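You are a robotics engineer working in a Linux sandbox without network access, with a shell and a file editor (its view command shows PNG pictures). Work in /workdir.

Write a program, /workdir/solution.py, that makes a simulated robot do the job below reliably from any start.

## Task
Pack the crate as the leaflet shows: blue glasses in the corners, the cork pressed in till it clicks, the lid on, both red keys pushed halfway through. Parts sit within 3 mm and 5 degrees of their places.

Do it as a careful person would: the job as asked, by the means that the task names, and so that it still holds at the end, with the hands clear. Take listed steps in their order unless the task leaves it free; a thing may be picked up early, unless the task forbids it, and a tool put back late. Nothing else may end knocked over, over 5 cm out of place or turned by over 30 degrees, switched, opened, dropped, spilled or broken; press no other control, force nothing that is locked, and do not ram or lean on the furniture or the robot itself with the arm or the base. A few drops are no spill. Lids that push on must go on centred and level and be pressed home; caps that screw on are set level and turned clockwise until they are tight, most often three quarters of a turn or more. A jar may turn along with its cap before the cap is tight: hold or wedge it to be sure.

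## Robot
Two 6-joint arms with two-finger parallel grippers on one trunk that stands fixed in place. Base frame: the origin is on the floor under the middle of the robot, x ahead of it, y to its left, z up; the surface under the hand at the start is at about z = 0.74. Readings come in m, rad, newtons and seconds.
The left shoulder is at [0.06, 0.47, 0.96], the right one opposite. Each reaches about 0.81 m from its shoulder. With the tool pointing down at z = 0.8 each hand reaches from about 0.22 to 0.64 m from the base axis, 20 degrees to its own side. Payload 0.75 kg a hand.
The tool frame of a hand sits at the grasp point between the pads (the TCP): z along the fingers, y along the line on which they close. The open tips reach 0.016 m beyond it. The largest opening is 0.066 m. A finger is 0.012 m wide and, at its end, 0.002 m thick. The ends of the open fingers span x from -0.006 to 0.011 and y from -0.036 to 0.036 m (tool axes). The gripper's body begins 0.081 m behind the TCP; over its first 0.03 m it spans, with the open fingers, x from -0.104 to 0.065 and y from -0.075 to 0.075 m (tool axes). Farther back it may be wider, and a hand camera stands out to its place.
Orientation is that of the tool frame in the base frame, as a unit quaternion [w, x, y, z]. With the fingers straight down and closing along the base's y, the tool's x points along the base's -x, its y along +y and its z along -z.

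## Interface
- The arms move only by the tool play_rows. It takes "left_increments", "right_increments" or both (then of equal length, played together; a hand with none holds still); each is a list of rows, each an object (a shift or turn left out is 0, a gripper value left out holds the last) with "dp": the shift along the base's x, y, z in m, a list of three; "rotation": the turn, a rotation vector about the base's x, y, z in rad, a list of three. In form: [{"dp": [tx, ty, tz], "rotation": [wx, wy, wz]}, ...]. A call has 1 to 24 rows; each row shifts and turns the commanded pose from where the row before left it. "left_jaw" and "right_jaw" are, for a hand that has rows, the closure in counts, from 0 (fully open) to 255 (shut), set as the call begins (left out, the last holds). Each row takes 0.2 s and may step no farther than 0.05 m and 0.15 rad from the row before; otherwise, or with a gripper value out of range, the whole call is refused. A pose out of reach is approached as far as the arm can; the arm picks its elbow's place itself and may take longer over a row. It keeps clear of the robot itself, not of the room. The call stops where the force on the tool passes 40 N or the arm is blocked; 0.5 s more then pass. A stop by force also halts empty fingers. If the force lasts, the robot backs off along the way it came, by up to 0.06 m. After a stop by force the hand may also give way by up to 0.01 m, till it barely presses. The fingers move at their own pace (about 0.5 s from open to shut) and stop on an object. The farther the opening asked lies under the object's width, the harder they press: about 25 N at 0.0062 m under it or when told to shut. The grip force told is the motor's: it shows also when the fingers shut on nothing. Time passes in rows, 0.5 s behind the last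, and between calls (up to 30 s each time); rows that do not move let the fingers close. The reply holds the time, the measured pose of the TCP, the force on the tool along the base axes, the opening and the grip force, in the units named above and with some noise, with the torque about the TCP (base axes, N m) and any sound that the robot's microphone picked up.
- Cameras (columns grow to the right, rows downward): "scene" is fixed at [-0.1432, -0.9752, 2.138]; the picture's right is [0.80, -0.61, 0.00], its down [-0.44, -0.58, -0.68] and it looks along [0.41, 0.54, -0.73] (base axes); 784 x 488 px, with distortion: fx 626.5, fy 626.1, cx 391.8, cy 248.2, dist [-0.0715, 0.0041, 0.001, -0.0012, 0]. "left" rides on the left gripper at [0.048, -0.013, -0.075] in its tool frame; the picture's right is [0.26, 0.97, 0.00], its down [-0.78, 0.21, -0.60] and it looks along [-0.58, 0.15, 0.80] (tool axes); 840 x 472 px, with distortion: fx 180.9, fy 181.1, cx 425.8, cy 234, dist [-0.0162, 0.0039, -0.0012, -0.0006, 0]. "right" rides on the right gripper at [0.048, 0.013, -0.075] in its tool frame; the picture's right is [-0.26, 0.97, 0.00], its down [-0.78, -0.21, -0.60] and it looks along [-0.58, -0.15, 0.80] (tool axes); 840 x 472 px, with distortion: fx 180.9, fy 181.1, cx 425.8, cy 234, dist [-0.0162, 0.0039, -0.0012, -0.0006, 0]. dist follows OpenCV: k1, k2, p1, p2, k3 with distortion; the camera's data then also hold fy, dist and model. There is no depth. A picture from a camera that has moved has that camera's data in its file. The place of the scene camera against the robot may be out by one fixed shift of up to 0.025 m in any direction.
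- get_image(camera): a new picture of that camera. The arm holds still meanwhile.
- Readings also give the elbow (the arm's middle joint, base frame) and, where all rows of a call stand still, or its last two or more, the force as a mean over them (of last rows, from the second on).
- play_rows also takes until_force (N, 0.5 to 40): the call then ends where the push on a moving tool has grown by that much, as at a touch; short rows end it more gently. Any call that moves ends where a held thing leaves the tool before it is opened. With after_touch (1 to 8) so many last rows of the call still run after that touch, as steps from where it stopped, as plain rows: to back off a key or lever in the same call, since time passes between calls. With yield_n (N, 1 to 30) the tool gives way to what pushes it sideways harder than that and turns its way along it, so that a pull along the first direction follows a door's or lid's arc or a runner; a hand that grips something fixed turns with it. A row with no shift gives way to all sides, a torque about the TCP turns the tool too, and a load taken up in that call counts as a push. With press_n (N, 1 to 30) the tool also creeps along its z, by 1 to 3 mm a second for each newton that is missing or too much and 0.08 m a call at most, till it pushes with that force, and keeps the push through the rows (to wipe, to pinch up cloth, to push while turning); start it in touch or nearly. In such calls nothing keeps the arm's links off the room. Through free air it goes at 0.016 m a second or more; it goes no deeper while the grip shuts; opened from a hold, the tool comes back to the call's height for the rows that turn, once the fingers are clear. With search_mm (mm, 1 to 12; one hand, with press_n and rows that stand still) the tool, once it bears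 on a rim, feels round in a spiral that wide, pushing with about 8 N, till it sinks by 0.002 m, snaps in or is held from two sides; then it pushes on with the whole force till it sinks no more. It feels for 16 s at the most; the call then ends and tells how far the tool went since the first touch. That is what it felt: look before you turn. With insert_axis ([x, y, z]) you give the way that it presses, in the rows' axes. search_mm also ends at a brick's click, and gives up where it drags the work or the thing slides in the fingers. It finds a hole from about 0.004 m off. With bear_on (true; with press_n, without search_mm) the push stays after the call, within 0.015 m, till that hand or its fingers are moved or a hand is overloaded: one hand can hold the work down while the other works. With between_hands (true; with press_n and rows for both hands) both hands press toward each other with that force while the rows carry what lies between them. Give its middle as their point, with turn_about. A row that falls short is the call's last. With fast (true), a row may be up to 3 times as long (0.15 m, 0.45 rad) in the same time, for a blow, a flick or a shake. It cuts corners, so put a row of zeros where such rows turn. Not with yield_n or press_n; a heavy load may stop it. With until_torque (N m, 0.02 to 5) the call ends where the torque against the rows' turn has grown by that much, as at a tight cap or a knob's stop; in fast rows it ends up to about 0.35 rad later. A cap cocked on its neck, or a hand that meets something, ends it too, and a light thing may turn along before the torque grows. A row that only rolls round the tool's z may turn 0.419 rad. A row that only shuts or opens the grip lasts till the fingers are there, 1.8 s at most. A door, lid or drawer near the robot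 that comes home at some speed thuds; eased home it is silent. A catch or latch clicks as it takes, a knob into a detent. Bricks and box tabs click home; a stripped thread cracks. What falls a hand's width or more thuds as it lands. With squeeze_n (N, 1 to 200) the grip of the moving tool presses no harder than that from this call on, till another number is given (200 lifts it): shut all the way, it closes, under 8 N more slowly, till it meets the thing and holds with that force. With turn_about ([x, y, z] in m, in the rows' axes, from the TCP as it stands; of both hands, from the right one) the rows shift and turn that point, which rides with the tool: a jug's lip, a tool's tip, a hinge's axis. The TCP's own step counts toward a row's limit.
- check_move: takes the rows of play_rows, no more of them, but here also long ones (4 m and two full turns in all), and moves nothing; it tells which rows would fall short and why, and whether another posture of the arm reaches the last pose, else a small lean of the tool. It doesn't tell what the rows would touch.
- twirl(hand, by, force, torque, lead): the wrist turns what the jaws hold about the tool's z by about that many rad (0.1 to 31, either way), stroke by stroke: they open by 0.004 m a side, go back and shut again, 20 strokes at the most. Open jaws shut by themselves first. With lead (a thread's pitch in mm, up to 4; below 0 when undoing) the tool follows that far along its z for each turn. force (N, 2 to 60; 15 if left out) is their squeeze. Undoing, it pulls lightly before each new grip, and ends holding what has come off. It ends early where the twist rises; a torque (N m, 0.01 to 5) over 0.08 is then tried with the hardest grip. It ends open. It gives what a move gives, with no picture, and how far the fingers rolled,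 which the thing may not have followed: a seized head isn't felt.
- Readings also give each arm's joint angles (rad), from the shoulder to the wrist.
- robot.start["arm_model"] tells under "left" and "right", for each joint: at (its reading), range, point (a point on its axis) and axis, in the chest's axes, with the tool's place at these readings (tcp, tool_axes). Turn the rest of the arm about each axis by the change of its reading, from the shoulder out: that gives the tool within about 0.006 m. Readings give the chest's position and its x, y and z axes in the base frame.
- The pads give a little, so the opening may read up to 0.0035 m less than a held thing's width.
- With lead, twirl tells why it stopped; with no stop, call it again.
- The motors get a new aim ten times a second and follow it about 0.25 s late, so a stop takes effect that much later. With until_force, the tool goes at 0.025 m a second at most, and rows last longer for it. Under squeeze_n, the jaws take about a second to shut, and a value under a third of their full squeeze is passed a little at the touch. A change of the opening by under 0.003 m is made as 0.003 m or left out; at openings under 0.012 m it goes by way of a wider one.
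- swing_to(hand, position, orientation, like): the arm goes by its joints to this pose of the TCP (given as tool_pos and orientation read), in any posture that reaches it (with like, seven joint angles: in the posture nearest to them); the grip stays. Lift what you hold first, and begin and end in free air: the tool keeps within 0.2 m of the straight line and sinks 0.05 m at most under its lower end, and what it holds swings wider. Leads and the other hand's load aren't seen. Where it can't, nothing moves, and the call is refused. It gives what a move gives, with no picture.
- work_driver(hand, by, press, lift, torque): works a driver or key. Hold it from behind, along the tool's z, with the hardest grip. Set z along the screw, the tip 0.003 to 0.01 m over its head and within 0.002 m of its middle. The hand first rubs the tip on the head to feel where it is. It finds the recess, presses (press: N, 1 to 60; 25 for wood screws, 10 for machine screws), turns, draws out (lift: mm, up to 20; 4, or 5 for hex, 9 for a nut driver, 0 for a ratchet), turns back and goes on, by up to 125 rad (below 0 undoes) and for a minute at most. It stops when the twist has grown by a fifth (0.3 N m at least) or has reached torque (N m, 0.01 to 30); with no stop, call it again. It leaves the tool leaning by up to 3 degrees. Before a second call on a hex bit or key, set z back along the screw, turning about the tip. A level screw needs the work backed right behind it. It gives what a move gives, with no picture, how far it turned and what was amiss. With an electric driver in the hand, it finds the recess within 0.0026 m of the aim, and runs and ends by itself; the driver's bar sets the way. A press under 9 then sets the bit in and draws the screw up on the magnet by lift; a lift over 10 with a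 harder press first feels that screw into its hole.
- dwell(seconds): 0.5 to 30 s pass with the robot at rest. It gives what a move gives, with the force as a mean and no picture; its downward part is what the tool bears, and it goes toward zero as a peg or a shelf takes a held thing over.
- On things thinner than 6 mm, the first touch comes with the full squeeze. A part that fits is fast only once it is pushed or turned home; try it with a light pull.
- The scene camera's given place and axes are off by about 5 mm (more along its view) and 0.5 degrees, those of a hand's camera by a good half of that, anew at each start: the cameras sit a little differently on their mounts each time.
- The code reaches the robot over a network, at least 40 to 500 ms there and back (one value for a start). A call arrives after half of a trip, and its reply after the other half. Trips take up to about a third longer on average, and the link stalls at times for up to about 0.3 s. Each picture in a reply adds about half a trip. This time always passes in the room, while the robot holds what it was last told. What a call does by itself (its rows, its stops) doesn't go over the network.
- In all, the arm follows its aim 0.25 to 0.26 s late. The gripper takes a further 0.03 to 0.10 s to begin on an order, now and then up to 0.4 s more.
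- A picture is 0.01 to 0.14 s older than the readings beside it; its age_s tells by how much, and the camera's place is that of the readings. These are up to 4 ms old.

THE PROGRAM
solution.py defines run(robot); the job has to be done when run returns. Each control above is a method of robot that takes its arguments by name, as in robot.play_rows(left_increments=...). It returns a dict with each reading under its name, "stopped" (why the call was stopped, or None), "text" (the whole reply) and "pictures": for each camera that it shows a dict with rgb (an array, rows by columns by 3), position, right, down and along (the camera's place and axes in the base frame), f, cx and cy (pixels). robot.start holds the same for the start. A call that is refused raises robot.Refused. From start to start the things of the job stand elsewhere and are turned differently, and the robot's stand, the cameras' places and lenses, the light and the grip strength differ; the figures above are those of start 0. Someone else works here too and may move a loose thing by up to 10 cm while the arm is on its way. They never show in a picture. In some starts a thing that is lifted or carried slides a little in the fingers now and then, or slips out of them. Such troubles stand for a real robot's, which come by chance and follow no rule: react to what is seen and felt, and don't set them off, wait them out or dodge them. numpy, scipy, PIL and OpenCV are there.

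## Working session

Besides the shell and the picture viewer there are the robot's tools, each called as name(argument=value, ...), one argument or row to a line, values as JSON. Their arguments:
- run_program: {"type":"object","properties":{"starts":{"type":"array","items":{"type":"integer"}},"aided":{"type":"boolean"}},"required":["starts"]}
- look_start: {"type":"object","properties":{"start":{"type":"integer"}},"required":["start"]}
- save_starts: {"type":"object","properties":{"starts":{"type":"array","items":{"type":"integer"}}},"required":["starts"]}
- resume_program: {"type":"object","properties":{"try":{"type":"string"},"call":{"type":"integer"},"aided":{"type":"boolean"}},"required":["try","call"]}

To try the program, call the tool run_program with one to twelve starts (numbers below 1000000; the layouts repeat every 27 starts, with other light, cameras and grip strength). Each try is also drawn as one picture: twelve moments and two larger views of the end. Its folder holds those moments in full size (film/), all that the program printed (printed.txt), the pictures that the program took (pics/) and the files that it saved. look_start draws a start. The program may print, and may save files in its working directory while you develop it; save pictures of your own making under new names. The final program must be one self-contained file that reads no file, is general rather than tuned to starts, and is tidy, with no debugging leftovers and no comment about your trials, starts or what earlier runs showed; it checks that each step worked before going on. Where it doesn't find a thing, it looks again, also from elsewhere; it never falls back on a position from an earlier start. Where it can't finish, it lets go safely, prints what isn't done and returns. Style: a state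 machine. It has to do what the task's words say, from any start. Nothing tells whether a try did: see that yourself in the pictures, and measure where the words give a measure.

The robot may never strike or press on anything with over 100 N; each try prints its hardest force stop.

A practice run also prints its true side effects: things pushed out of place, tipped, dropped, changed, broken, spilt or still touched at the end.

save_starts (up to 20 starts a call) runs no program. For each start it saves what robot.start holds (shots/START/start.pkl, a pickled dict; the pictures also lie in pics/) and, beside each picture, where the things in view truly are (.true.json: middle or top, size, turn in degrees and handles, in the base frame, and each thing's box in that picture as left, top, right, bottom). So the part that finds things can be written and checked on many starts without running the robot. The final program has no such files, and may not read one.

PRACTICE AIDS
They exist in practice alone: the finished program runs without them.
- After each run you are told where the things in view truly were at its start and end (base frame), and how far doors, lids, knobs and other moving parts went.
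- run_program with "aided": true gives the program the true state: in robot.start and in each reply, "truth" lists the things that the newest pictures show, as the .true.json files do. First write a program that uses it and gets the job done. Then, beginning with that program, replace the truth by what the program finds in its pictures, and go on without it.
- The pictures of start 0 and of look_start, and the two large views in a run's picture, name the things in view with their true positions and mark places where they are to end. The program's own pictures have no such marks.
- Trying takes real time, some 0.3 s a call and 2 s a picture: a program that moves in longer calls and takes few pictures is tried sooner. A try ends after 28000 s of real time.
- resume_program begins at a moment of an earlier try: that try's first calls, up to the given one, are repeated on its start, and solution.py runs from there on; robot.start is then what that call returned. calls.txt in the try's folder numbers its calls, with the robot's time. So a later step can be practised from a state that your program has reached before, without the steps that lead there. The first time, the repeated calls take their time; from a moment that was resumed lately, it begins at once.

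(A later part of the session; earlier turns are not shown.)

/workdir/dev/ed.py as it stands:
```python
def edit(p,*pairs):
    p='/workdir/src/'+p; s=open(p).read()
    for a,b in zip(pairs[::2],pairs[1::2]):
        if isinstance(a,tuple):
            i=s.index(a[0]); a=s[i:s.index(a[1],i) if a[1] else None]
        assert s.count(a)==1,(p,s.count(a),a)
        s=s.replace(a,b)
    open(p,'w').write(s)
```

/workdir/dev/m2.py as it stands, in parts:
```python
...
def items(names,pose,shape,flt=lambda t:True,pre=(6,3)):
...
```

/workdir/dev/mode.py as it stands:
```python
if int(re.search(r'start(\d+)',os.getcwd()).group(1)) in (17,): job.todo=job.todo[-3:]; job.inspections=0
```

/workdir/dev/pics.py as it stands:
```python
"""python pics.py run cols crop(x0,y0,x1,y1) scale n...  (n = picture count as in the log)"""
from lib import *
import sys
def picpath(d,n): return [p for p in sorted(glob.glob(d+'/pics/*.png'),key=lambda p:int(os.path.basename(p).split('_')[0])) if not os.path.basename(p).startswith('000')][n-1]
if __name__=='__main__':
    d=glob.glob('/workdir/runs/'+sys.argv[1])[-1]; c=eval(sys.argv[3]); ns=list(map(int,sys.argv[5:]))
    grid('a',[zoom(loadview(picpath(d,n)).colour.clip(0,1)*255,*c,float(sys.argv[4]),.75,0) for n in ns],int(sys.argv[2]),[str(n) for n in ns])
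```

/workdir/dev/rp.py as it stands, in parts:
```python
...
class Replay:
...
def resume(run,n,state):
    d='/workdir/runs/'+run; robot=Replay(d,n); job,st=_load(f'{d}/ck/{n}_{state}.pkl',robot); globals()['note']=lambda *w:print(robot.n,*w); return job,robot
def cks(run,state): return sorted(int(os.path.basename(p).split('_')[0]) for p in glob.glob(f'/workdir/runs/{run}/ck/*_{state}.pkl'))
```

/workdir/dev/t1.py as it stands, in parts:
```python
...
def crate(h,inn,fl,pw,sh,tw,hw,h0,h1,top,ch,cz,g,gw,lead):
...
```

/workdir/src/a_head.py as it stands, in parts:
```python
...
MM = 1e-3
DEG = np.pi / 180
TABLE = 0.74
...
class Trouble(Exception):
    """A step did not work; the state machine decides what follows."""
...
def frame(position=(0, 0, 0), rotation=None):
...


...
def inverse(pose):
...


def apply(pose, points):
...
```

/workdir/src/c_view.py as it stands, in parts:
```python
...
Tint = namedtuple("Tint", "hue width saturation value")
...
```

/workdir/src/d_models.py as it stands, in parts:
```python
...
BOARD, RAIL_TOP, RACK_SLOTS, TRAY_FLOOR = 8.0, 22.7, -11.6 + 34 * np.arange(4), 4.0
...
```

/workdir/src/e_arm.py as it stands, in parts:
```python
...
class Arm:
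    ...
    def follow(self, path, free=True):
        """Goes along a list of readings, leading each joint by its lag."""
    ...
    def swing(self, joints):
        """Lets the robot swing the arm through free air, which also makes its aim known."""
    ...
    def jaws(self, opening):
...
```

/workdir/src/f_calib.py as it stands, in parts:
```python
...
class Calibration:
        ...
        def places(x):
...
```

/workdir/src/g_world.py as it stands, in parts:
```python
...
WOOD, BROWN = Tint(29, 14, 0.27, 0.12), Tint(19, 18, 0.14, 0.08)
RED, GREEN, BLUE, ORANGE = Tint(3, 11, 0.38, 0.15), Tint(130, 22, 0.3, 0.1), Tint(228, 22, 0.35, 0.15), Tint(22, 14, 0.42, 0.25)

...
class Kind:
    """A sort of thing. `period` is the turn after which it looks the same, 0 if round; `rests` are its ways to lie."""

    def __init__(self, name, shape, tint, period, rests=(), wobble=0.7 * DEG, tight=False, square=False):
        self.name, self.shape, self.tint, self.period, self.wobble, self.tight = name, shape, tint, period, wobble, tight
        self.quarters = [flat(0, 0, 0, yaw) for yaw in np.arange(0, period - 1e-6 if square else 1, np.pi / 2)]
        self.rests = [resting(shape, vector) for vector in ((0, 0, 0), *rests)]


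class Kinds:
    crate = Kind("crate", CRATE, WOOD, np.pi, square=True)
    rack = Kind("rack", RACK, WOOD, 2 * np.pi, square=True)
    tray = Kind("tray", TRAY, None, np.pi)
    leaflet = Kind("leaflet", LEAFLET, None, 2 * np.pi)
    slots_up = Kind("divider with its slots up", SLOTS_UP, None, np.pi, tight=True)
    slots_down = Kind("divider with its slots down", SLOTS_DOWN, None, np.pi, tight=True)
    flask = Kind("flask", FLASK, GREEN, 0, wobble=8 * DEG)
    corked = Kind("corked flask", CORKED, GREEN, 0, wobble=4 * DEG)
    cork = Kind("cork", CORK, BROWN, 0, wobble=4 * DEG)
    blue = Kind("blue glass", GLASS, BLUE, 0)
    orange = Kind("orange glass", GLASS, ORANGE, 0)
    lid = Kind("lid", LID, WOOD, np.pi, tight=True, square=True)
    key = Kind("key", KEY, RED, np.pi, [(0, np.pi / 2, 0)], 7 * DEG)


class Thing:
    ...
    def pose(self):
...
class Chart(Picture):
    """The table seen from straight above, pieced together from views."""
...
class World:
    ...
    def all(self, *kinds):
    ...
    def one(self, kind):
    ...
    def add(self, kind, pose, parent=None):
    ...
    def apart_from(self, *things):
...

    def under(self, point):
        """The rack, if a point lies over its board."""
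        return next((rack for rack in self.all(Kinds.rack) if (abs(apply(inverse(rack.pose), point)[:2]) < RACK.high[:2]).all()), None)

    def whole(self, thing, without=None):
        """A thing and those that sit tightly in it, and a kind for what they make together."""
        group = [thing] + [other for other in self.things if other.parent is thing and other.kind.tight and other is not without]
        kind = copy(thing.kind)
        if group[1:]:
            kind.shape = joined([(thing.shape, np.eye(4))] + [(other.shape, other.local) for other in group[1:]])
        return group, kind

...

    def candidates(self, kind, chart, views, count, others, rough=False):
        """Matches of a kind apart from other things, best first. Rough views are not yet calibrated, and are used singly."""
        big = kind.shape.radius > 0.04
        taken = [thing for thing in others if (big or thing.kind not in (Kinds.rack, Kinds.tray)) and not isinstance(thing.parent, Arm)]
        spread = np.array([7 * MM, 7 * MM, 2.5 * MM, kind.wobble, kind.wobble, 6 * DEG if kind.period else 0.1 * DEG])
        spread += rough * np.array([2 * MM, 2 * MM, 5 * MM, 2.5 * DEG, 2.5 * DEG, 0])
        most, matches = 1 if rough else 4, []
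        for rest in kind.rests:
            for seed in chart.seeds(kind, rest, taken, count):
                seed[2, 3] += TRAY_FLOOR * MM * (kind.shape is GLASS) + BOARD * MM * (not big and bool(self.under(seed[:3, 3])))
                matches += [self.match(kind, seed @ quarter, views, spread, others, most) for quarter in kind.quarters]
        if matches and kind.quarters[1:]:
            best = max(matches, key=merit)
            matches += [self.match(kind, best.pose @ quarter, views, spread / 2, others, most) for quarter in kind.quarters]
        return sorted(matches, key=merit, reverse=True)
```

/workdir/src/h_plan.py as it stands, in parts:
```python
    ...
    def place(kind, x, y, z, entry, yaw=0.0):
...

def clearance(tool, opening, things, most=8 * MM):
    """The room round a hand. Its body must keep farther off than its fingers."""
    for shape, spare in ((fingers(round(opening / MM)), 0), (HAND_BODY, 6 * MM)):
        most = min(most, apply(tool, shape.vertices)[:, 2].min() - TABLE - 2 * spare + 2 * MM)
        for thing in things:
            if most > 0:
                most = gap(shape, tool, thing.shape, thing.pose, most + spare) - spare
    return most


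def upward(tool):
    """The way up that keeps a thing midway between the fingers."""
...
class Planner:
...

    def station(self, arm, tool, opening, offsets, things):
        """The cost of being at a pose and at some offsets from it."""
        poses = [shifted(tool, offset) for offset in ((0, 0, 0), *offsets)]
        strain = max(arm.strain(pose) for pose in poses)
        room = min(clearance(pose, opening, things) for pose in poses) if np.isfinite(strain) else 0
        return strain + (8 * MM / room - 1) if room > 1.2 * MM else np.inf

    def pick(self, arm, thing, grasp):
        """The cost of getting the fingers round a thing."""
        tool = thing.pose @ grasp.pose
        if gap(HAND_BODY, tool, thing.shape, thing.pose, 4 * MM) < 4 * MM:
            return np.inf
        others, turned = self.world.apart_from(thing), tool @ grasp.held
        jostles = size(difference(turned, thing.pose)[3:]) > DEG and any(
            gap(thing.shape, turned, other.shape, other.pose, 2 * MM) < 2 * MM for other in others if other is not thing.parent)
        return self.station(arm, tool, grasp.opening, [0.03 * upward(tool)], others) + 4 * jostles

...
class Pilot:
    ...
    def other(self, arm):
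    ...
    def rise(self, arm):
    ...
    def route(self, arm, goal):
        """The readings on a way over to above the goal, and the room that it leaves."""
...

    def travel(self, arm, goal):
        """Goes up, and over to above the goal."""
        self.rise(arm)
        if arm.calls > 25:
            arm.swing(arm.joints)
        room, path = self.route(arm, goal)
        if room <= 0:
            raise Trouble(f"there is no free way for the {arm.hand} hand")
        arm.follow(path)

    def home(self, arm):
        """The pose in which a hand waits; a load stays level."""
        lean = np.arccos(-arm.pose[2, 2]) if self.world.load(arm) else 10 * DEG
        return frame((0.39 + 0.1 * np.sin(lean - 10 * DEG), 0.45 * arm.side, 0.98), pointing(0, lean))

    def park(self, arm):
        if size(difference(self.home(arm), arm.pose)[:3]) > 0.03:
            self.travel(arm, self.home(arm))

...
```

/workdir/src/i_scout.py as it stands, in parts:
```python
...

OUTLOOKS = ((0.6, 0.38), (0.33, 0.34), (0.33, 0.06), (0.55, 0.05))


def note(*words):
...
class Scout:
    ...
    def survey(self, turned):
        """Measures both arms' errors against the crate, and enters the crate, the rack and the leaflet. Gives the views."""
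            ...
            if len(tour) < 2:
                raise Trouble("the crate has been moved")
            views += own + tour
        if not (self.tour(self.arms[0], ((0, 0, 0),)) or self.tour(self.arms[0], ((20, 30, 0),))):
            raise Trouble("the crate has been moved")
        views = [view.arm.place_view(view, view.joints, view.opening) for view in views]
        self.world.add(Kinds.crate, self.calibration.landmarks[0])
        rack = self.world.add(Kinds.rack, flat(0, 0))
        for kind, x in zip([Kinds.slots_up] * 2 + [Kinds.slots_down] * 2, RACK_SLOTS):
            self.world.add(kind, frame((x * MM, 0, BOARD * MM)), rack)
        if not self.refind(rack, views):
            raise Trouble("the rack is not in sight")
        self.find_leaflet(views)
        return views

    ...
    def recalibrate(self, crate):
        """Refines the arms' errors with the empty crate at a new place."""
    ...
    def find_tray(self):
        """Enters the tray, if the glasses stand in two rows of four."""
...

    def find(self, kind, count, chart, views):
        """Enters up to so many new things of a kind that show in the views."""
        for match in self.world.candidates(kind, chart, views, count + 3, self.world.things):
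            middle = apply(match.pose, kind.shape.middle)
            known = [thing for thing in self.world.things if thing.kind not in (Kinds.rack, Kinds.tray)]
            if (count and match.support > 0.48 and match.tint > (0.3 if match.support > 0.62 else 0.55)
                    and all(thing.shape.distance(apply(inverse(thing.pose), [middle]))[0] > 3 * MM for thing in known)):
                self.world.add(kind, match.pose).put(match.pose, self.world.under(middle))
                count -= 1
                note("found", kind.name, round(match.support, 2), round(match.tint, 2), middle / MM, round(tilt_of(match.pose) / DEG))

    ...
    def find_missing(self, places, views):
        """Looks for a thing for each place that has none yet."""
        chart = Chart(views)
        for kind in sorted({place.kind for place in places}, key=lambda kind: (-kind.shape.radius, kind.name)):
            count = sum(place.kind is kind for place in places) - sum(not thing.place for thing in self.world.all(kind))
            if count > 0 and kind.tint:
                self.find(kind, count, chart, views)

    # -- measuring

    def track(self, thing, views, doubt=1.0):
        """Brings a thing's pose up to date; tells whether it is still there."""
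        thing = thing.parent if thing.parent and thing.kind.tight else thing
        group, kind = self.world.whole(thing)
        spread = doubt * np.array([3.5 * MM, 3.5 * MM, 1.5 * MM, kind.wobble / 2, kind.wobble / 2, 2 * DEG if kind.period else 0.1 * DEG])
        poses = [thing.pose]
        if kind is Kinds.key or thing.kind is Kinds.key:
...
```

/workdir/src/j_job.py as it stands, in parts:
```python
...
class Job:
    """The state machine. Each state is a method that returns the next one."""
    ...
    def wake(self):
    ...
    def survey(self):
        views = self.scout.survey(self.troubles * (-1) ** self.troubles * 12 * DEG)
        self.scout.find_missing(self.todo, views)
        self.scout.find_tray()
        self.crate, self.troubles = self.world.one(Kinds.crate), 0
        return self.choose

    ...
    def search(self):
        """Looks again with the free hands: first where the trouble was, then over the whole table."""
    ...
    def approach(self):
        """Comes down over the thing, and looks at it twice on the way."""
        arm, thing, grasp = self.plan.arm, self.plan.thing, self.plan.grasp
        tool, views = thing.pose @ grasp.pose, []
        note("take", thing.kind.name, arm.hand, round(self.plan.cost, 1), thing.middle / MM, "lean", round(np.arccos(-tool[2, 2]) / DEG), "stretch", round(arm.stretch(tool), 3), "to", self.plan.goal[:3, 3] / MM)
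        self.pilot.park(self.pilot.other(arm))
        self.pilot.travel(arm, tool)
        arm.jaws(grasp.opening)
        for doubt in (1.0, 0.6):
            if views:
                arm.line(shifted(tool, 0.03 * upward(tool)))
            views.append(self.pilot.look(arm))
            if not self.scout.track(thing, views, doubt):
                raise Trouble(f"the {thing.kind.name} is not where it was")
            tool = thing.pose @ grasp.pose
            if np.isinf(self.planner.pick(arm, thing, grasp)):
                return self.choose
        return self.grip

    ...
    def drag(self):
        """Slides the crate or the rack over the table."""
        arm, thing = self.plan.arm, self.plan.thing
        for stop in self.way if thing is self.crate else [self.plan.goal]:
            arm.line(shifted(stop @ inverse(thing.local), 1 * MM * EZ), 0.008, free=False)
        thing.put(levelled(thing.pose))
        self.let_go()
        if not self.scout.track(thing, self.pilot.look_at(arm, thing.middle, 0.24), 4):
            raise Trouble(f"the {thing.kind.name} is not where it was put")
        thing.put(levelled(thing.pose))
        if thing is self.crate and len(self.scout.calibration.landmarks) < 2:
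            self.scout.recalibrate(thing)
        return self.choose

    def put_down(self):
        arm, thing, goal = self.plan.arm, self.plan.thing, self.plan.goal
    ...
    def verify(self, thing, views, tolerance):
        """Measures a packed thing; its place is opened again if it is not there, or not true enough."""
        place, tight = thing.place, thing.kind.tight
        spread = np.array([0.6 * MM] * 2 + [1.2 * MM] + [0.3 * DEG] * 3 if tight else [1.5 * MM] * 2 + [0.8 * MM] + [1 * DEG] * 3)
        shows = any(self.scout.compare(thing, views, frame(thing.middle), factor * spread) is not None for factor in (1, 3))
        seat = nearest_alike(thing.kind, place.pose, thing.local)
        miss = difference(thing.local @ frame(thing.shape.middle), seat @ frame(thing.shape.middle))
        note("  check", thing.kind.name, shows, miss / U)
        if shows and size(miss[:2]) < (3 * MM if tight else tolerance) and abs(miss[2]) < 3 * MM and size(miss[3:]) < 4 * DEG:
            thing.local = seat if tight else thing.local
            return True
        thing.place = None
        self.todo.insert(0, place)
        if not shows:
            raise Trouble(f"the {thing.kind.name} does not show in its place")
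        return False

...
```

```bash
cd /workdir/dev; cat > e1.py <<'E'
from ed import edit
edit('g_world.py',
'big = kind.shape.radius > 0.04','big = kind.shape.radius > 0.05',
'Tint(228, 22, 0.35, 0.15)','Tint(228, 22, 0.25, 0.15)',
'others, rough=False):\n        """Matches of a kind apart from other things, best first. Rough views are not yet calibrated, and are used singly."""',
'others, hints=(), rough=False):\n        """Matches of a kind at hinted poses or apart from other things, best first. Rough views are uncalibrated, and used singly."""',
'''        most, matches = 1 if rough else 4, []
        for rest in kind.rests:
''','''        most = 1 if rough else 4
        matches = [self.match(kind, hint, views, spread, others, most) for hint in hints]
        for rest in kind.rests if kind.tint else ():
''',
'SLOTS_UP, None, np.pi, tight=True)','SLOTS_UP, None, np.pi, wobble=2 * DEG, tight=True)',
'SLOTS_DOWN, None, np.pi, tight=True)','SLOTS_DOWN, None, np.pi, wobble=2 * DEG, tight=True)',
('    def under(self, point):','    def whole('),
'''    def under(self, point):
        """The crate or the rack, if a point lies over it."""
        return next((base for base in self.all(Kinds.crate, Kinds.rack) if (abs(apply(inverse(base.pose), point)[:2]) < base.shape.high[:2]).all()), None)

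''',
'not big and bool(self.under(seed[:3, 3]))','not big and bool(self.under(seed[:3, 3]))')
edit('i_scout.py',
'''    def find(self, kind, count, chart, views):
        """Enters up to so many new things of a kind that show in the views."""
        for match in self.world.candidates(kind, chart, views, count + 3, self.world.things):''',
'''    def find(self, kind, count, chart, views, hints):
        """Enters up to so many new things of a kind that show in the views."""
        for match in self.world.candidates(kind, chart, views, count + 3, self.world.things, hints):''',
('        chart = Chart(views)\n        for kind in sorted','    # -- measuring'),
'''        chart, crate, rack = Chart(views), self.world.one(Kinds.crate), self.world.one(Kinds.rack)
        for kind in sorted({place.kind for place in places}, key=lambda kind: (-kind.shape.radius, kind.name)):
            count = sum(place.kind is kind for place in places) - sum(not thing.place for thing in self.world.all(kind))
            hints = [crate.pose @ places[0].pose] * (places[0].kind is kind) + [rack.pose @ slot for other, slot in RACKED if other is kind]
            if count > 0:
                self.find(kind, count, chart, views, hints)

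''',
'''        for kind, x in zip([Kinds.slots_up] * 2 + [Kinds.slots_down] * 2, RACK_SLOTS):
            self.world.add(kind, frame((x * MM, 0, BOARD * MM)), rack)''',
'''        for kind, slot in RACKED:
            self.world.add(kind, slot, rack)''',
'(0.55, 0.05))\n','(0.55, 0.05))\nRACKED = [(kind, frame((x * MM, 0, BOARD * MM))) for kind, x in zip([Kinds.slots_up] * 2 + [Kinds.slots_down] * 2, RACK_SLOTS)]\n')
edit('h_plan.py',
'def clearance(tool, opening, things, most=8 * MM):','def clearance(tool, opening, things, level=TABLE, most=8 * MM):',
'.min() - TABLE - 2 * spare','.min() - level - 2 * spare',
'def station(self, arm, tool, opening, offsets, things):','def station(self, arm, tool, opening, offsets, things, level=TABLE):',
'clearance(pose, opening, things) for','clearance(pose, opening, things, level) for',
'''        return self.station(arm, tool, grasp.opening, [0.03 * upward(tool)], others) + 4 * jostles''',
'''        level = min(apply(thing.pose, thing.shape.vertices)[:, 2].min(), TABLE)
        return self.station(arm, tool, grasp.opening, [0.03 * upward(tool)], others, level) + 4 * jostles''',
('    def travel(self, arm, goal):','    def home('),
'''    def travel(self, arm, goal, insist=True):
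        """Goes up, and over to above the goal; the other hand makes way if need be."""
        self.rise(arm)
        if arm.calls > 25:
            arm.swing(arm.joints)
        room, path = self.route(arm, goal)
        if room < 10 * MM and insist:
            self.park(self.other(arm), False)
            room, path = self.route(arm, goal)
        if room <= 0:
            raise Trouble(f"there is no free way for the {arm.hand} hand")
        arm.follow(path)

''',
'    def park(self, arm):','    def park(self, arm, insist=True):',
'            self.travel(arm, self.home(arm))','            self.travel(arm, self.home(arm), insist)')
E
python e1.py; cat > s1.py <<'E'
"""replays surveys; prints what's found"""
from rp import *
import lib,sys
np.set_printoptions(precision=0,suppress=True)
import rp
for run in sys.argv[1:]:
    d='/workdir/runs/'+run; robot=Replay(d,0); job=Job(robot); out=[]
    def note(*w):
        if w[0]=='found': out.append('%s %.2f/%.2f'%(w[1][:4],w[2],w[3]))
    rp.note=note
    try:
        job.wake(); views=job.scout.survey(0); job.scout.find_missing(job.todo,views)
        rack=job.world.one(Kinds.rack); ms=[]
        for t in job.world.all(Kinds.slots_up,Kinds.slots_down):
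            job.world.things.remove(t); m=job.world.candidates(t.kind,None,views,0,job.world.things,[t.pose])[0]; job.world.things.append(t); ms.append('%.2f'%m.support)
        print(run,len(out),*out,'| div',*ms,flush=True)
    except BaseException as e: print(run,'ERR',repr(e))
E
grep -n "note" lib.py rp.py | head; python s1.py 016_start0 016_start9 016_start10 016_start17 015_start1 015_start20 014_start2 014_start13
```

```text
lib.py:52:    """-> arms, shots [(tag,note,hand,joints,opening,png)], truth"""
lib.py:53:    L=readspy(d); arms={h:Arm(FakeRobot(L[0][2]),h) for h in HANDS}; shots=[]; tag=None; note={}; n=0; truth={}
lib.py:57:        if name=='note':
lib.py:58:            if k['tag']!='acc': tag,note=k['tag'],r
lib.py:60:            a=arms[k['camera']]; shots.append((tag,note,a.hand,a.joints,a.opening,pics[n])); n+=1
rp.py:25:    d='/workdir/runs/'+run; robot=Replay(d,n); job,st=_load(f'{d}/ck/{n}_{state}.pkl',robot); globals()['note']=lambda *w:print(robot.n,*w); return job,robot
crate left [81. 81. 61. 61. 42. 36. 37. 30.]
sight 0.81 [-0.  0.  0.] [ 0.  0. -0.]
sight 0.78 [0. 4. 3.] [3. 0. 0.]
sight 0.21 [ 3.  1. -2.] [-0.  1. -0.]
sight 0.2 [ 12.   7. -11.] [ 3. -1. -2.]
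sight 0.32 [-2. 19.  8.] [-2.  0.  1.]
016_start0 ERR Trouble('the crate has been moved')
crate left [80. 80. 64. 64. 39. 42. 35. 34.]
sight 0.8 [-0.  0. -0.] [-0.  0.  0.]
sight 0.79 [-1. -0. -0.] [-0.  0.  0.]
sight 0.28 [ 0.  1. -3.] [ 3.  1. -1.]
sight 0.3 [ -6. -12.  -3.] [-2.  1. -1.]
sight 0.32 [10.  1.  4.] [ 1. -1. -1.]
016_start9 ERR Trouble('the crate has been moved')
crate left [80. 80. 49. 48. 41. 35. 33. 33.]
sight 0.8 [-0. -0. -0.] [-0.  0.  0.]
sight 0.78 [-1. -0. -1.] [-0.  0. -0.]
sight 0.75 [-1.  0. -0.] [-0. -0.  0.]
sight 0.78 [ 0. -0. -0.] [-0. -0. -0.]
sight 0.76 [-0.  0.  1.] [-0.  0.  0.]
crate right [79. 79. 69. 69. 48. 47. 33. 28.]
sight 0.79 [-0. -0.  0.] [-0.  0. -0.]
sight 0.82 [-1. -1.  0.] [-0.  0.  0.]
sight 0.81 [ 0. -0.  0.] [ 0.  0. -0.]
sight 0.79 [ 1. -1. -1.] [-0. -0.  0.]
sight 0.8 [ 1. -1. -0.] [ 0. -0. -0.]
sight 0.8 [ 0.  0. -0.] [ 0. -0.  0.]
refind rack [70. 69. 39. 39. 34.] [573. 202. 740.]
leaflet 0.81 [747.  78. 743.]
found lid 0.81 1.0 [ 764. -311.  754.] 0
found blue glass 0.67 0.95 [ 588. -232.  778.] 0
found blue glass 0.62 0.77 [ 588. -298.  777.] 0
found blue glass 0.61 0.7 [ 588. -364.  778.] 0
found blue glass 0.61 0.84 [ 588. -430.  779.] 1
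found orange glass 0.62 0.91 [ 523. -298.  779.] 0
found orange glass 0.62 0.88 [ 521. -231.  778.] 1
found orange glass 0.58 0.87 [ 522. -431.  778.] 1
found orange glass 0.58 0.87 [ 523. -365.  780.] 1
found flask 0.52 0.83 [470. 290. 778.] 1
found key 0.71 0.95 [650. 361. 748.] 1
found key 0.69 0.99 [592.  73. 744.] 91
found cork 0.63 0.99 [387. 246. 750.] 2
016_start10 0 | div 0.76 0.74 0.76 0.72
crate left [81. 67. 63. 62. 51. 47. 49. 39.]
sight 0.81 [ 0. -0. -0.] [-0. -0. -0.]
sight 0.8 [-1.  1. -1.] [-0. -0.  0.]
sight 0.78 [-0. -0.  1.] [-0.  0.  0.]
sight 0.82 [-1. -0. -0.] [0. 0. 0.]
sight 0.8 [-0.  0. -0.] [ 0. -0. -0.]
crate right [78. 78. 62. 58. 43. 37. 25. 19.]
sight 0.78 [-0.  0. -0.] [0. 0. 0.]
sight 0.76 [-2.  0.  1.] [ 0. -0.  0.]
sight 0.77 [ 0. -1.  1.] [ 0.  0. -0.]
sight 0.76 [-0. -2.  1.] [ 0.  0. -0.]
sight 0.77 [-1. -0.  0.] [ 0. -0. -0.]
sight 0.81 [ 0. -0. -0.] [ 0. -0. -0.]
refind rack [80. 80. 58. 47. 47.] [533. 312. 740.]
leaflet 0.78 [677. 190. 744.]
found lid 0.75 0.98 [ 723. -249.  755.] 0
found blue glass 0.61 0.92 [ 536. -146.  778.] 0
found blue glass 0.52 0.82 [ 527. -345.  779.] 1
found blue glass 0.52 0.93 [ 531. -278.  780.] 0
found blue glass 0.51 0.9 [ 534. -212.  779.] 1
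found orange glass 0.63 0.8 [ 470. -143.  779.] 0
found orange glass 0.61 0.94 [ 467. -210.  778.] 0
found orange glass 0.52 0.97 [ 464. -276.  779.] 1
found flask 0.68 0.93 [267. 326. 770.] 0
found key 0.76 0.97 [600. 178. 746.] 90
found key 0.76 0.99 [382. 257. 748.] 0
found cork 0.75 0.93 [285. 406. 750.] 4
016_start17 0 | div 0.82 0.75 0.79 0.80
crate left [80. 80. 60. 60. 42. 42. 36. 36.]
sight 0.8 [-0. -0. -0.] [-0.  0.  0.]
sight 0.78 [-1.  1.  0.] [ 0. -0.  0.]
sight 0.77 [ 1. -1.  1.] [-0. -0.  0.]
sight 0.79 [-1.  0. -0.] [ 0. -0.  0.]
sight 0.75 [-0.  0.  0.] [ 0. -0. -0.]
crate right [77. 77. 60. 60. 27. 25. 20. 29.]
sight 0.77 [-0.  0.  0.] [-0. -0. -0.]
sight 0.78 [ 0. -2.  0.] [0. 0. 0.]
sight 0.79 [1. 0. 0.] [-0. -0. -0.]
sight 0.78 [ 1.  0. -1.] [-0. -0.  0.]
sight 0.78 [ 2. -1. -0.] [0. 0. 0.]
sight 0.78 [-0. -1. -0.] [-0. -0.  0.]
refind rack [76. 76. 57. 44. 44.] [540. 307. 740.]
leaflet 0.73 [682. 193. 744.]
found lid 0.75 0.86 [ 706. -227.  756.] 0
found blue glass 0.69 0.85 [ 527. -121.  777.] 1
found blue glass 0.6 0.84 [ 530. -187.  778.] 0
found blue glass 0.59 0.96 [ 533. -253.  778.] 0
found blue glass 0.57 0.76 [ 535. -319.  778.] 1
found orange glass 0.62 0.73 [ 460. -123.  778.] 1
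found orange glass 0.58 0.91 [ 463. -189.  778.] 0
found orange glass 0.49 0.97 [ 467. -255.  779.] 2
found flask 0.52 0.87 [425. 404. 770.] 20
found key 0.77 0.97 [304. 256. 749.] 0
found key 0.7 0.96 [384. 207. 747.] 1
found cork 0.74 0.98 [522. 442. 750.] 3
015_start1 0 | div 0.79 0.74 0.79 0.76
crate left [77. 77. 64. 63. 44. 35. 30. 25.]
sight 0.77 [ 0. -0. -0.] [-0. -0.  0.]
sight 0.8 [-1. -2.  0.] [-0.  0.  0.]
sight 0.78 [ 1. -1. -0.] [-0.  0.  0.]
sight 0.79 [-0. -0. -0.] [ 0.  0. -0.]
sight 0.78 [-0. -0.  0.] [ 0. -0.  0.]
crate right [79. 70. 64. 63. 51. 49. 34. 29.]
sight 0.79 [ 0.  0. -0.] [ 0. -0. -0.]
sight 0.78 [ 0. -1. -0.] [0. 0. 0.]
sight 0.76 [0. 0. 0.] [-0.  0. -0.]
sight 0.79 [-0.  1.  0.] [0. 0. 0.]
sight 0.81 [2. 0. 1.] [0. 0. 0.]
sight 0.78 [ 0.  1. -0.] [ 0.  0. -0.]
refind rack [77. 77. 49. 49. 33.] [538. 260. 740.]
leaflet 0.8 [681. 115. 745.]
found lid 0.79 0.83 [ 722. -287.  757.] 0
found blue glass 0.64 0.93 [ 552. -248.  778.] 0
found blue glass 0.63 0.92 [ 555. -182.  778.] 0
found blue glass 0.59 0.83 [ 549. -314.  779.] 0
found blue glass 0.56 0.7 [ 546. -380.  780.] 1
found orange glass 0.67 0.75 [ 489. -179.  778.] 0
found orange glass 0.61 0.94 [ 486. -245.  779.] 0
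found orange glass 0.52 0.96 [ 483. -312.  779.] 1
found orange glass 0.49 0.96 [ 481. -377.  779.] 0
found flask 0.67 0.85 [484. 362. 780.] 2
found key 0.8 0.99 [448. 137. 751.] 15
found key 0.74 0.95 [622. -92. 747.] 1
found cork 0.73 0.97 [354. 309. 750.] 4
015_start20 0 | div 0.82 0.80 0.81 0.80
crate left [80. 80. 58. 58. 44. 42. 36. 33.]
sight 0.8 [-0.  0.  0.] [0. 0. 0.]
sight 0.78 [ 0.  2. -1.] [ 0. -0. -0.]
sight 0.8 [-0. -0. -1.] [-0.  0. -0.]
sight 0.81 [-0.  0.  0.] [-0.  0.  0.]
sight 0.79 [0. 0. 1.] [ 0.  0. -0.]
crate right [79. 79. 54. 54. 46. 40. 25. 23.]
sight 0.79 [ 0. -0.  0.] [-0.  0.  0.]
sight 0.81 [-2. -1.  0.] [ 0. -0. -0.]
sight 0.77 [ 0. -2.  1.] [ 0.  0. -0.]
sight 0.79 [-1. -1. -1.] [ 0. -0. -0.]
sight 0.79 [-2.  0. -1.] [ 0. -0. -0.]
sight 0.79 [ 0.  0. -0.] [ 0. -0. -0.]
refind rack [78. 78. 49. 48. 28.] [539. 297. 739.]
leaflet 0.8 [702. 169. 744.]
found lid 0.77 0.93 [ 698. -238.  756.] 0
found blue glass 0.63 0.82 [ 536. -146.  777.] 1
found blue glass 0.53 0.89 [ 531. -279.  778.] 1
found blue glass 0.53 0.8 [ 530. -344.  778.] 0
found blue glass 0.52 0.91 [ 534. -212.  778.] 1
found orange glass 0.64 0.86 [ 470. -144.  779.] 0
found orange glass 0.56 0.95 [ 468. -209.  779.] 0
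found orange glass 0.49 0.97 [ 466. -275.  779.] 1
found orange glass 0.49 0.97 [ 464. -343.  779.] 0
found flask 0.65 0.84 [463. 413. 779.] 6
found key 0.74 1.0 [291. 194. 747.] 0
found key 0.71 0.99 [482. 238. 755.] 1
found cork 0.76 0.95 [299. 362. 750.] 6
014_start2 0 | div 0.77 0.77 0.73 0.67
crate left [82. 82. 59. 50. 42. 36. 34. 32.]
sight 0.82 [ 0. -0. -0.] [-0.  0.  0.]
sight 0.81 [ 2. -0. -1.] [ 0. -0. -0.]
sight 0.81 [ 1. -0.  0.] [-0.  0.  0.]
sight 0.79 [ 1.  0. -1.] [-0. -0.  0.]
sight 0.8 [ 0. -1. -1.] [0. 0. 0.]
crate right [78. 55. 49. 48. 48. 40. 29. 18.]
sight 0.78 [0. 0. 0.] [ 0. -0. -0.]
sight 0.75 [-1.  2. -0.] [ 1. -0. -0.]
sight 0.76 [-1. -1.  1.] [-0.  0. -0.]
sight 0.79 [-1. -0.  1.] [ 0.  0. -0.]
sight 0.8 [-1.  2.  0.] [ 0. -0. -0.]
sight 0.8 [0. 0. 0.] [0. 0. 0.]
refind rack [66. 65. 57. 42. 39.] [585. 257. 739.]
leaflet 0.81 [717. 144. 746.]
found lid 0.75 0.98 [ 746. -296.  757.] 0
found blue glass 0.62 0.87 [ 586. -177.  779.] 0
found blue glass 0.59 0.71 [ 587. -376.  778.] 1
found blue glass 0.58 0.94 [ 586. -243.  779.] 1
found blue glass 0.55 0.83 [ 587. -310.  778.] 1
found orange glass 0.67 0.8 [ 520. -178.  778.] 1
found orange glass 0.62 0.92 [ 521. -244.  777.] 0
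found orange glass 0.54 0.9 [ 521. -310.  778.] 0
found orange glass 0.49 0.85 [ 522. -376.  778.] 1
found flask 0.64 0.93 [488. 387. 775.] 10
found key 0.67 0.99 [379. 115. 747.] 2
found key 0.49 0.63 [ 589. -549.  748.] 92
found cork 0.66 1.0 [428. 299. 749.] 3
014_start13 0 | div 0.74 0.73 0.76 0.68
```

```bash
cd /workdir; python - <<'E'
import re,glob,collections,numpy as np
D=collections.defaultdict(list)
for f in glob.glob('runs/01[3-6]*/log.txt'):
    for l in open(f):
        m=re.search(r'track ([a-z ]+?) ((?:[\d.]+ )+)tint ([\d.]+) (\d+)',l)
        if m: D['track '+m[1]].append((max(map(float,m[2].split())),float(m[3]),int(m[4])))
        m=re.search(r'found ([a-z ]+?) ([\d.]+) ([\d.]+)',l)
        if m: D['found '+m[1]].append((float(m[2]),float(m[3]),0))
for k in sorted(D):
    v=sorted(D[k]); print(k,len(v),v[:7],'| tint',sorted(v,key=lambda x:x[1])[:4])
E
cd dev; cat > k3.py <<'E'
from rp import *
import rp
for run,n in [(r,n) for r in ('016_start9','016_start0') for n in cks(r,'search')[:4]]:
    job,robot=resume(run,n,'search'); rp.note=lambda *w:0
    def fm(places,views):
        chart=Chart(views); kind=Kinds.blue; rack=job.world.one(Kinds.rack)
        ms=job.world.candidates(kind,chart,views,4,job.world.things,[job.crate.pose@places[0].pose])
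        print(run,n,len(views),[(round(float(m.support),2),round(float(m.tint),2),(m.pose[:3,3]/MM).round()) for m in ms[:3]])
        print('   empty',[round(float(job.world.candidates(k,None,views,0,job.world.things,[rack.pose@s])[0].support),2) for k,s in RACKED])
        for k in (Kinds.key,Kinds.cork,Kinds.flask,Kinds.orange): print('   false',k.name,[(round(float(m.support),2),round(float(m.tint),2)) for m in job.world.candidates(k,chart,views,4,job.world.things)[:4]])
    job.scout.find_missing=fm
    job.search()
E
python k3.py 2>&1 | grep -v track
```

```text
found blue glass 42 [(0.48, 0.77, 0), (0.51, 0.83, 0), (0.51, 0.83, 0), (0.52, 0.77, 0), (0.52, 0.86, 0), (0.52, 0.86, 0), (0.52, 0.91, 0)] | tint [(0.59, 0.62, 0), (0.57, 0.63, 0), (0.61, 0.64, 0), (0.59, 0.65, 0)]
found cork 11 [(0.63, 0.99, 0), (0.66, 0.99, 0), (0.66, 1.0, 0), (0.67, 0.87, 0), (0.7, 0.96, 0), (0.71, 0.91, 0), (0.71, 0.95, 0)] | tint [(0.67, 0.87, 0), (0.74, 0.9, 0), (0.71, 0.91, 0), (0.71, 0.95, 0)]
found flask 11 [(0.52, 0.83, 0), (0.53, 0.83, 0), (0.55, 0.87, 0), (0.57, 0.8, 0), (0.59, 0.72, 0), (0.6, 0.76, 0), (0.63, 0.75, 0)] | tint [(0.59, 0.72, 0), (0.63, 0.75, 0), (0.6, 0.76, 0), (0.57, 0.8, 0)]
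found key 32 [(0.49, 0.63, 0), (0.61, 0.98, 0), (0.65, 0.98, 0), (0.67, 0.99, 0), (0.69, 0.97, 0), (0.69, 0.99, 0), (0.69, 0.99, 0)] | tint [(0.49, 0.63, 0), (0.73, 0.94, 0), (0.74, 0.94, 0), (0.71, 0.95, 0)]
found lid 16 [(0.67, 0.98, 0), (0.69, 0.92, 0), (0.69, 0.98, 0), (0.74, 0.98, 0), (0.74, 0.98, 0), (0.75, 0.86, 0), (0.75, 0.94, 0)] | tint [(0.79, 0.83, 0), (0.75, 0.86, 0), (0.69, 0.92, 0), (0.77, 0.93, 0)]
found orange glass 43 [(0.49, 0.7, 0), (0.49, 0.88, 0), (0.49, 0.89, 0), (0.49, 0.93, 0), (0.5, 0.94, 0), (0.52, 0.93, 0), (0.52, 0.98, 0)] | tint [(0.66, 0.65, 0), (0.66, 0.67, 0), (0.67, 0.69, 0), (0.49, 0.7, 0)]
track blue glass 86 [(0.5, 0.86, 284), (0.52, 0.84, 273), (0.55, 0.87, 246), (0.55, 0.94, 298), (0.56, 0.95, 208), (0.57, 0.48, 100), (0.57, 0.85, 296)] | tint [(0.69, 0.45, 100), (0.66, 0.46, 100), (0.63, 0.47, 297), (0.71, 0.47, 242)]
track cork 14 [(0.72, 1.0, 39), (0.74, 1.0, 40), (0.76, 0.99, 41), (0.76, 1.0, 80), (0.77, 1.0, 39), (0.77, 1.0, 80), (0.78, 0.99, 90)] | tint [(0.76, 0.99, 41), (0.78, 0.99, 90), (0.79, 0.99, 91), (0.72, 1.0, 39)]
track corked flask 4 [(0.7, 0.36, 344), (0.77, 0.38, 342), (0.81, 0.43, 86), (0.82, 0.41, 83)] | tint [(0.7, 0.36, 344), (0.77, 0.38, 342), (0.82, 0.41, 83), (0.81, 0.43, 86)]
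track crate 69 [(0.67, 0.96, 1526), (0.7, 0.91, 1441), (0.71, 0.92, 808), (0.71, 0.94, 1324), (0.71, 0.95, 1528), (0.72, 0.87, 1356), (0.72, 0.88, 2103)] | tint [(0.8, 0.65, 268), (0.79, 0.67, 509), (0.79, 0.69, 311), (0.75, 0.73, 592)]
track flask 14 [(0.45, 0.79, 97), (0.63, 0.86, 95), (0.65, 0.86, 209), (0.66, 0.77, 213), (0.67, 0.8, 98), (0.69, 0.89, 212), (0.7, 0.79, 214)] | tint [(0.72, 0.67, 211), (0.71, 0.7, 209), (0.72, 0.72, 98), (0.72, 0.76, 96)]
track key 114 [(0.45, 0.58, 69), (0.48, 0.57, 91), (0.5, 0.51, 64), (0.53, 0.67, 44), (0.59, 0.97, 108), (0.62, 0.97, 78), (0.66, 0.98, 102)] | tint [(0.5, 0.51, 64), (0.48, 0.57, 91), (0.45, 0.58, 69), (0.53, 0.67, 44)]
track lid 34 [(0.65, 0.98, 500), (0.67, 1.0, 400), (0.68, 0.98, 467), (0.7, 0.97, 456), (0.71, 1.0, 147), (0.72, 0.98, 497), (0.72, 0.98, 504)] | tint [(0.74, 0.74, 403), (0.81, 0.87, 152), (0.77, 0.96, 482), (0.79, 0.96, 413)]
track orange glass 128 [(0.46, 0.92, 172), (0.49, 0.99, 174), (0.5, 0.83, 240), (0.5, 0.92, 180), (0.51, 0.95, 199), (0.51, 0.95, 237), (0.53, 0.83, 205)] | tint [(0.74, 0.37, 236), (0.65, 0.38, 385), (0.64, 0.4, 100), (0.65, 0.4, 98)]
track rack 99 [(0.7, 0.96, 1164), (0.71, 0.69, 1345), (0.71, 0.69, 1385), (0.71, 0.96, 1455), (0.72, 1.0, 1187), (0.73, 0.8, 668), (0.73, 0.8, 1314)] | tint [(0.76, 0.63, 1407), (0.78, 0.65, 1335), (0.77, 0.66, 1352), (0.71, 0.69, 1345)]
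016_start9 435 2 [(0.74, 0.81, array([ 537., -316.,  742.])), (0.41, 0.0, array([ 483., -514.,  745.])), (0.37, 0.0, array([ 529., -488.,  745.]))]
   empty [0.0, 0.0, 0.0, 0.0]
   false key [(0.58, 0.65), (0.5, 0.64), (0.51, 0.55), (0.59, 0.41)]
   false cork [(0.0, 0.0), (0.0, 0.0), (0.0, 0.0), (0.0, 0.0)]
   false flask [(0.49, 0.0), (0.39, 0.0), (0.37, 0.0), (0.2, 0.0)]
   false orange glass [(0.4, 0.57), (0.52, 0.06), (0.36, 0.02), (0.17, 0.0)]
016_start9 442 8 [(0.63, 0.9, array([ 537., -317.,  745.])), (0.78, 0.0, array([ 483., -116.,  742.])), (0.3, 0.14, array([253.,  87., 743.]))]
   empty [0.55, 0.36, 0.52, 0.49]
   false key [(0.68, 0.52), (0.5, 0.66), (0.49, 0.48), (0.56, 0.39)]
   false cork [(0.51, 1.0), (0.38, 0.93), (0.2, 0.9), (0.24, 0.28)]
   false flask [(0.54, 0.0), (0.47, 0.0), (0.47, 0.0), (0.3, 0.0)]
   false orange glass [(0.35, 0.44), (0.79, 0.0), (0.27, 0.3), (0.24, 0.3)]
016_start9 463 8 [(0.65, 0.89, array([ 538., -318.,  745.])), (0.45, 0.0, array([ 530., -468.,  742.])), (0.43, 0.0, array([485., 499., 745.]))]
   empty [0.58, 0.58, 0.49, 0.61]
   false key [(0.67, 0.46), (0.41, 0.66), (0.57, 0.34), (0.42, 0.56)]
   false cork [(0.47, 0.8), (0.41, 0.54), (0.28, 0.6), (0.66, 0.0)]
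   false flask [(0.47, 0.0), (0.47, 0.0), (0.35, 0.0), (0.28, 0.0)]
   false orange glass [(0.34, 0.63), (0.33, 0.36), (0.22, 0.44), (0.17, 0.0)]
016_start9 483 8 [(0.59, 0.92, array([ 537., -317.,  745.])), (0.8, 0.0, array([ 483., -114.,  743.])), (0.41, 0.0, array([548., 486., 744.]))]
   empty [0.45, 0.47, 0.37, 0.41]
   false key [(0.51, 0.53), (0.58, 0.44), (0.49, 0.56), (0.47, 0.47)]
   false cork [(0.33, 0.98), (0.76, 0.0), (0.0, 0.0), (0.0, 0.0)]
   false flask [(0.53, 0.0), (0.5, 0.0), (0.27, 0.0), (0.23, 0.0)]
   false orange glass [(0.79, 0.0), (0.72, 0.0), (0.19, 0.28), (0.18, 0.0)]
016_start0 386 8 [(0.61, 0.92, array([ 536., -203.,  744.])), (0.7, 0.0, array([ 479., -127.,  744.])), (0.37, 0.0, array([265., -68., 746.]))]
   empty [0.43, 0.46, 0.47, 0.46]
   false key [(0.67, 0.84), (0.57, 0.66), (0.48, 0.86), (0.55, 0.58)]
   false cork [(0.28, 0.75), (0.73, 0.0), (0.43, 0.16), (0.2, 0.28)]
   false flask [(0.45, 0.0), (0.45, 0.0), (0.41, 0.0), (0.28, 0.0)]
   false orange glass [(0.29, 0.72), (0.21, 0.93), (0.16, 0.29), (0.18, 0.02)]
016_start0 407 8 [(0.54, 0.89, array([ 537., -202.,  745.])), (0.77, 0.0, array([ 479., -127.,  745.])), (0.33, 0.15, array([256.,  87., 744.]))]
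   empty [0.58, 0.57, 0.56, 0.49]
   false key [(0.7, 0.76), (0.64, 0.68), (0.57, 0.83), (0.68, 0.36)]
   false cork [(0.5, 0.98), (0.48, 0.76), (0.37, 0.63), (0.0, 0.0)]
   false flask [(0.56, 0.0), (0.4, 0.0), (0.39, 0.0), (0.21, 0.0)]
   false orange glass [(0.27, 0.75), (0.72, 0.0), (0.28, 0.39), (0.36, 0.01)]
016_start0 427 8 [(0.56, 0.88, array([ 537., -202.,  746.])), (0.32, 0.26, array([ 568., -181.,  744.])), (0.41, 0.0, array([ 431., -394.,  745.]))]
   empty [0.38, 0.55, 0.59, 0.42]
   false key [(0.58, 0.62), (0.51, 0.57), (0.48, 0.49), (0.47, 0.39)]
   false cork [(0.42, 0.64), (0.4, 0.63), (0.32, 0.92), (0.58, 0.0)]
   false flask [(0.42, 0.0), (0.41, 0.0), (0.31, 0.0), (0.21, 0.0)]
   false orange glass [(0.36, 0.7), (0.3, 0.7), (0.79, 0.0), (0.27, 0.47)]
016_start0 448 8 [(0.6, 0.93, array([ 536., -204.,  743.])), (0.58, 0.92, array([ 537., -204.,  743.])), (0.4, 0.0, array([534., 502., 740.]))]
   empty [0.48, 0.42, 0.53, 0.54]
   false key [(0.53, 0.57), (0.57, 0.5), (0.57, 0.48), (0.47, 0.31)]
   false cork [(0.47, 0.59), (0.33, 0.99), (0.73, 0.0), (0.37, 0.0)]
   false flask [(0.46, 0.0), (0.42, 0.0), (0.37, 0.0), (0.31, 0.0)]
   false orange glass [(0.34, 0.93), (0.34, 0.84), (0.63, 0.0), (0.34, 0.03)]
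```

```bash
cd /workdir/dev; cat > e1.py <<'E'
from ed import edit
edit('g_world.py',
'''    """A sort of thing. `period` is the turn after which it looks the same, 0 if round; `rests` are its ways to lie."""

    def __init__(self, name, shape, tint, period, rests=(), wobble=0.7 * DEG, tight=False, square=False):
        self.name, self.shape, self.tint, self.period, self.wobble, self.tight = name, shape, tint, period, wobble, tight
''','''    """A sort of thing. `period` is the turn after which it looks the same, 0 if round; `rests` are its ways to lie.

    `proof` is the least support of its edges, and the least share of its tint, at which it counts as found.
    """

    def __init__(self, name, shape, tint, period, rests=(), wobble=0.7 * DEG, proof=(0.44, 0), tight=False, square=False):
        self.name, self.shape, self.tint, self.period = name, shape, tint, period
        self.wobble, self.proof, self.tight = wobble, proof, tight
''',
'SLOTS_UP, None, np.pi, wobble=2 * DEG,','SLOTS_UP, None, np.pi, wobble=2 * DEG, proof=(0.64, 0),',
'SLOTS_DOWN, None, np.pi, wobble=2 * DEG,','SLOTS_DOWN, None, np.pi, wobble=2 * DEG, proof=(0.64, 0),',
'CORK, BROWN, 0, wobble=4 * DEG)','CORK, BROWN, 0, wobble=4 * DEG, proof=(0.57, 0.7))',
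'LID, WOOD, np.pi, tight','LID, WOOD, np.pi, proof=(0.58, 0), tight',
'[(0, np.pi / 2, 0)], 7 * DEG)','[(0, np.pi / 2, 0)], 7 * DEG, (0.56, 0.88))',
'''    def under(self, point):''','''    def missing(self, places):
        """How many things of each kind have yet to be found for these places, the largest kinds first."""
        kinds = sorted({place.kind for place in places}, key=lambda kind: (-kind.shape.radius, kind.name))
        counts = {kind: sum(place.kind is kind for place in places) - sum(not thing.place for thing in self.all(kind)) for kind in kinds}
        return {kind: count for kind, count in counts.items() if count > 0}

    def under(self, point):''')
edit('i_scout.py',
'''count and match.support > 0.48 and match.tint > (0.3 if match.support > 0.62 else 0.55)''',
'''count and match.support > kind.proof[0] and match.tint > max(kind.proof[1], 0.3 if match.support > 0.6 else 0.55)''',
('        for kind in sorted({place.kind','    # -- measuring'),
'''        for kind, count in self.world.missing(places).items():
            hints = [crate.pose @ places[0].pose] * (places[0].kind is kind) + [rack.pose @ slot for other, slot in RACKED if other is kind]
            self.find(kind, count, chart, views, hints)
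        if not self.world.all(Kinds.tray):
            self.find_tray()

''')
edit('j_job.py',
'        self.scout.find_tray()\n','',
'''            self.scout.recalibrate(thing)
''','''            self.scout.recalibrate(thing)
            if self.world.missing(self.todo):
                return self.search
''',
'''            arm.jaws(grasp.opening)
            raise Trouble(f"the fingers missed''','''            self.world.things = self.world.apart_from(thing if thing.kind.tight else None)
            arm.jaws(grasp.opening)
            raise Trouble(f"the fingers missed''',
'''        if not shows:
            raise''','''        if not shows:
            self.world.things.remove(thing)
            raise''')
E
python e1.py; cd ..; echo pass > dev/mode.py; python build.py dev/x3.py; cd dev; python p1.py 10 3 | cut -c1-200
```

```text
10 29s *crateR:0.0/0 *rackL:0.0/10 *rackL:0.0/0 lidR:4.3/44 keyL:4.7/20 *keyL:18.2/25 *keyL:7.3/20 keyL:4.3/19
3 5s *crateL:0.1/10 lidR:7.6/48 keyL:4.2/9 *keyL:10.3/29 keyL:2.1/9
```

```bash
cd /workdir; ls runs/016_start10 runs/016_start10/film; free -g
```

```text
runs/016_start10:
calls.txt
ck
film
film.png
log.txt
pics
printed.txt
solution.py
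spy.pkl

runs/016_start10/film:
00_0s.png
01_45s.png
02_76s.png
03_139s.png
04_200s.png
05_285s.png
06_356s.png
07_499s.png
08_689s.png
09_902s.png
10_1004s.png
11_1160s.png
               total        used        free      shared  buff/cache   available
Mem:               3           0           3           0           0           3
Swap:              0           0           0
```

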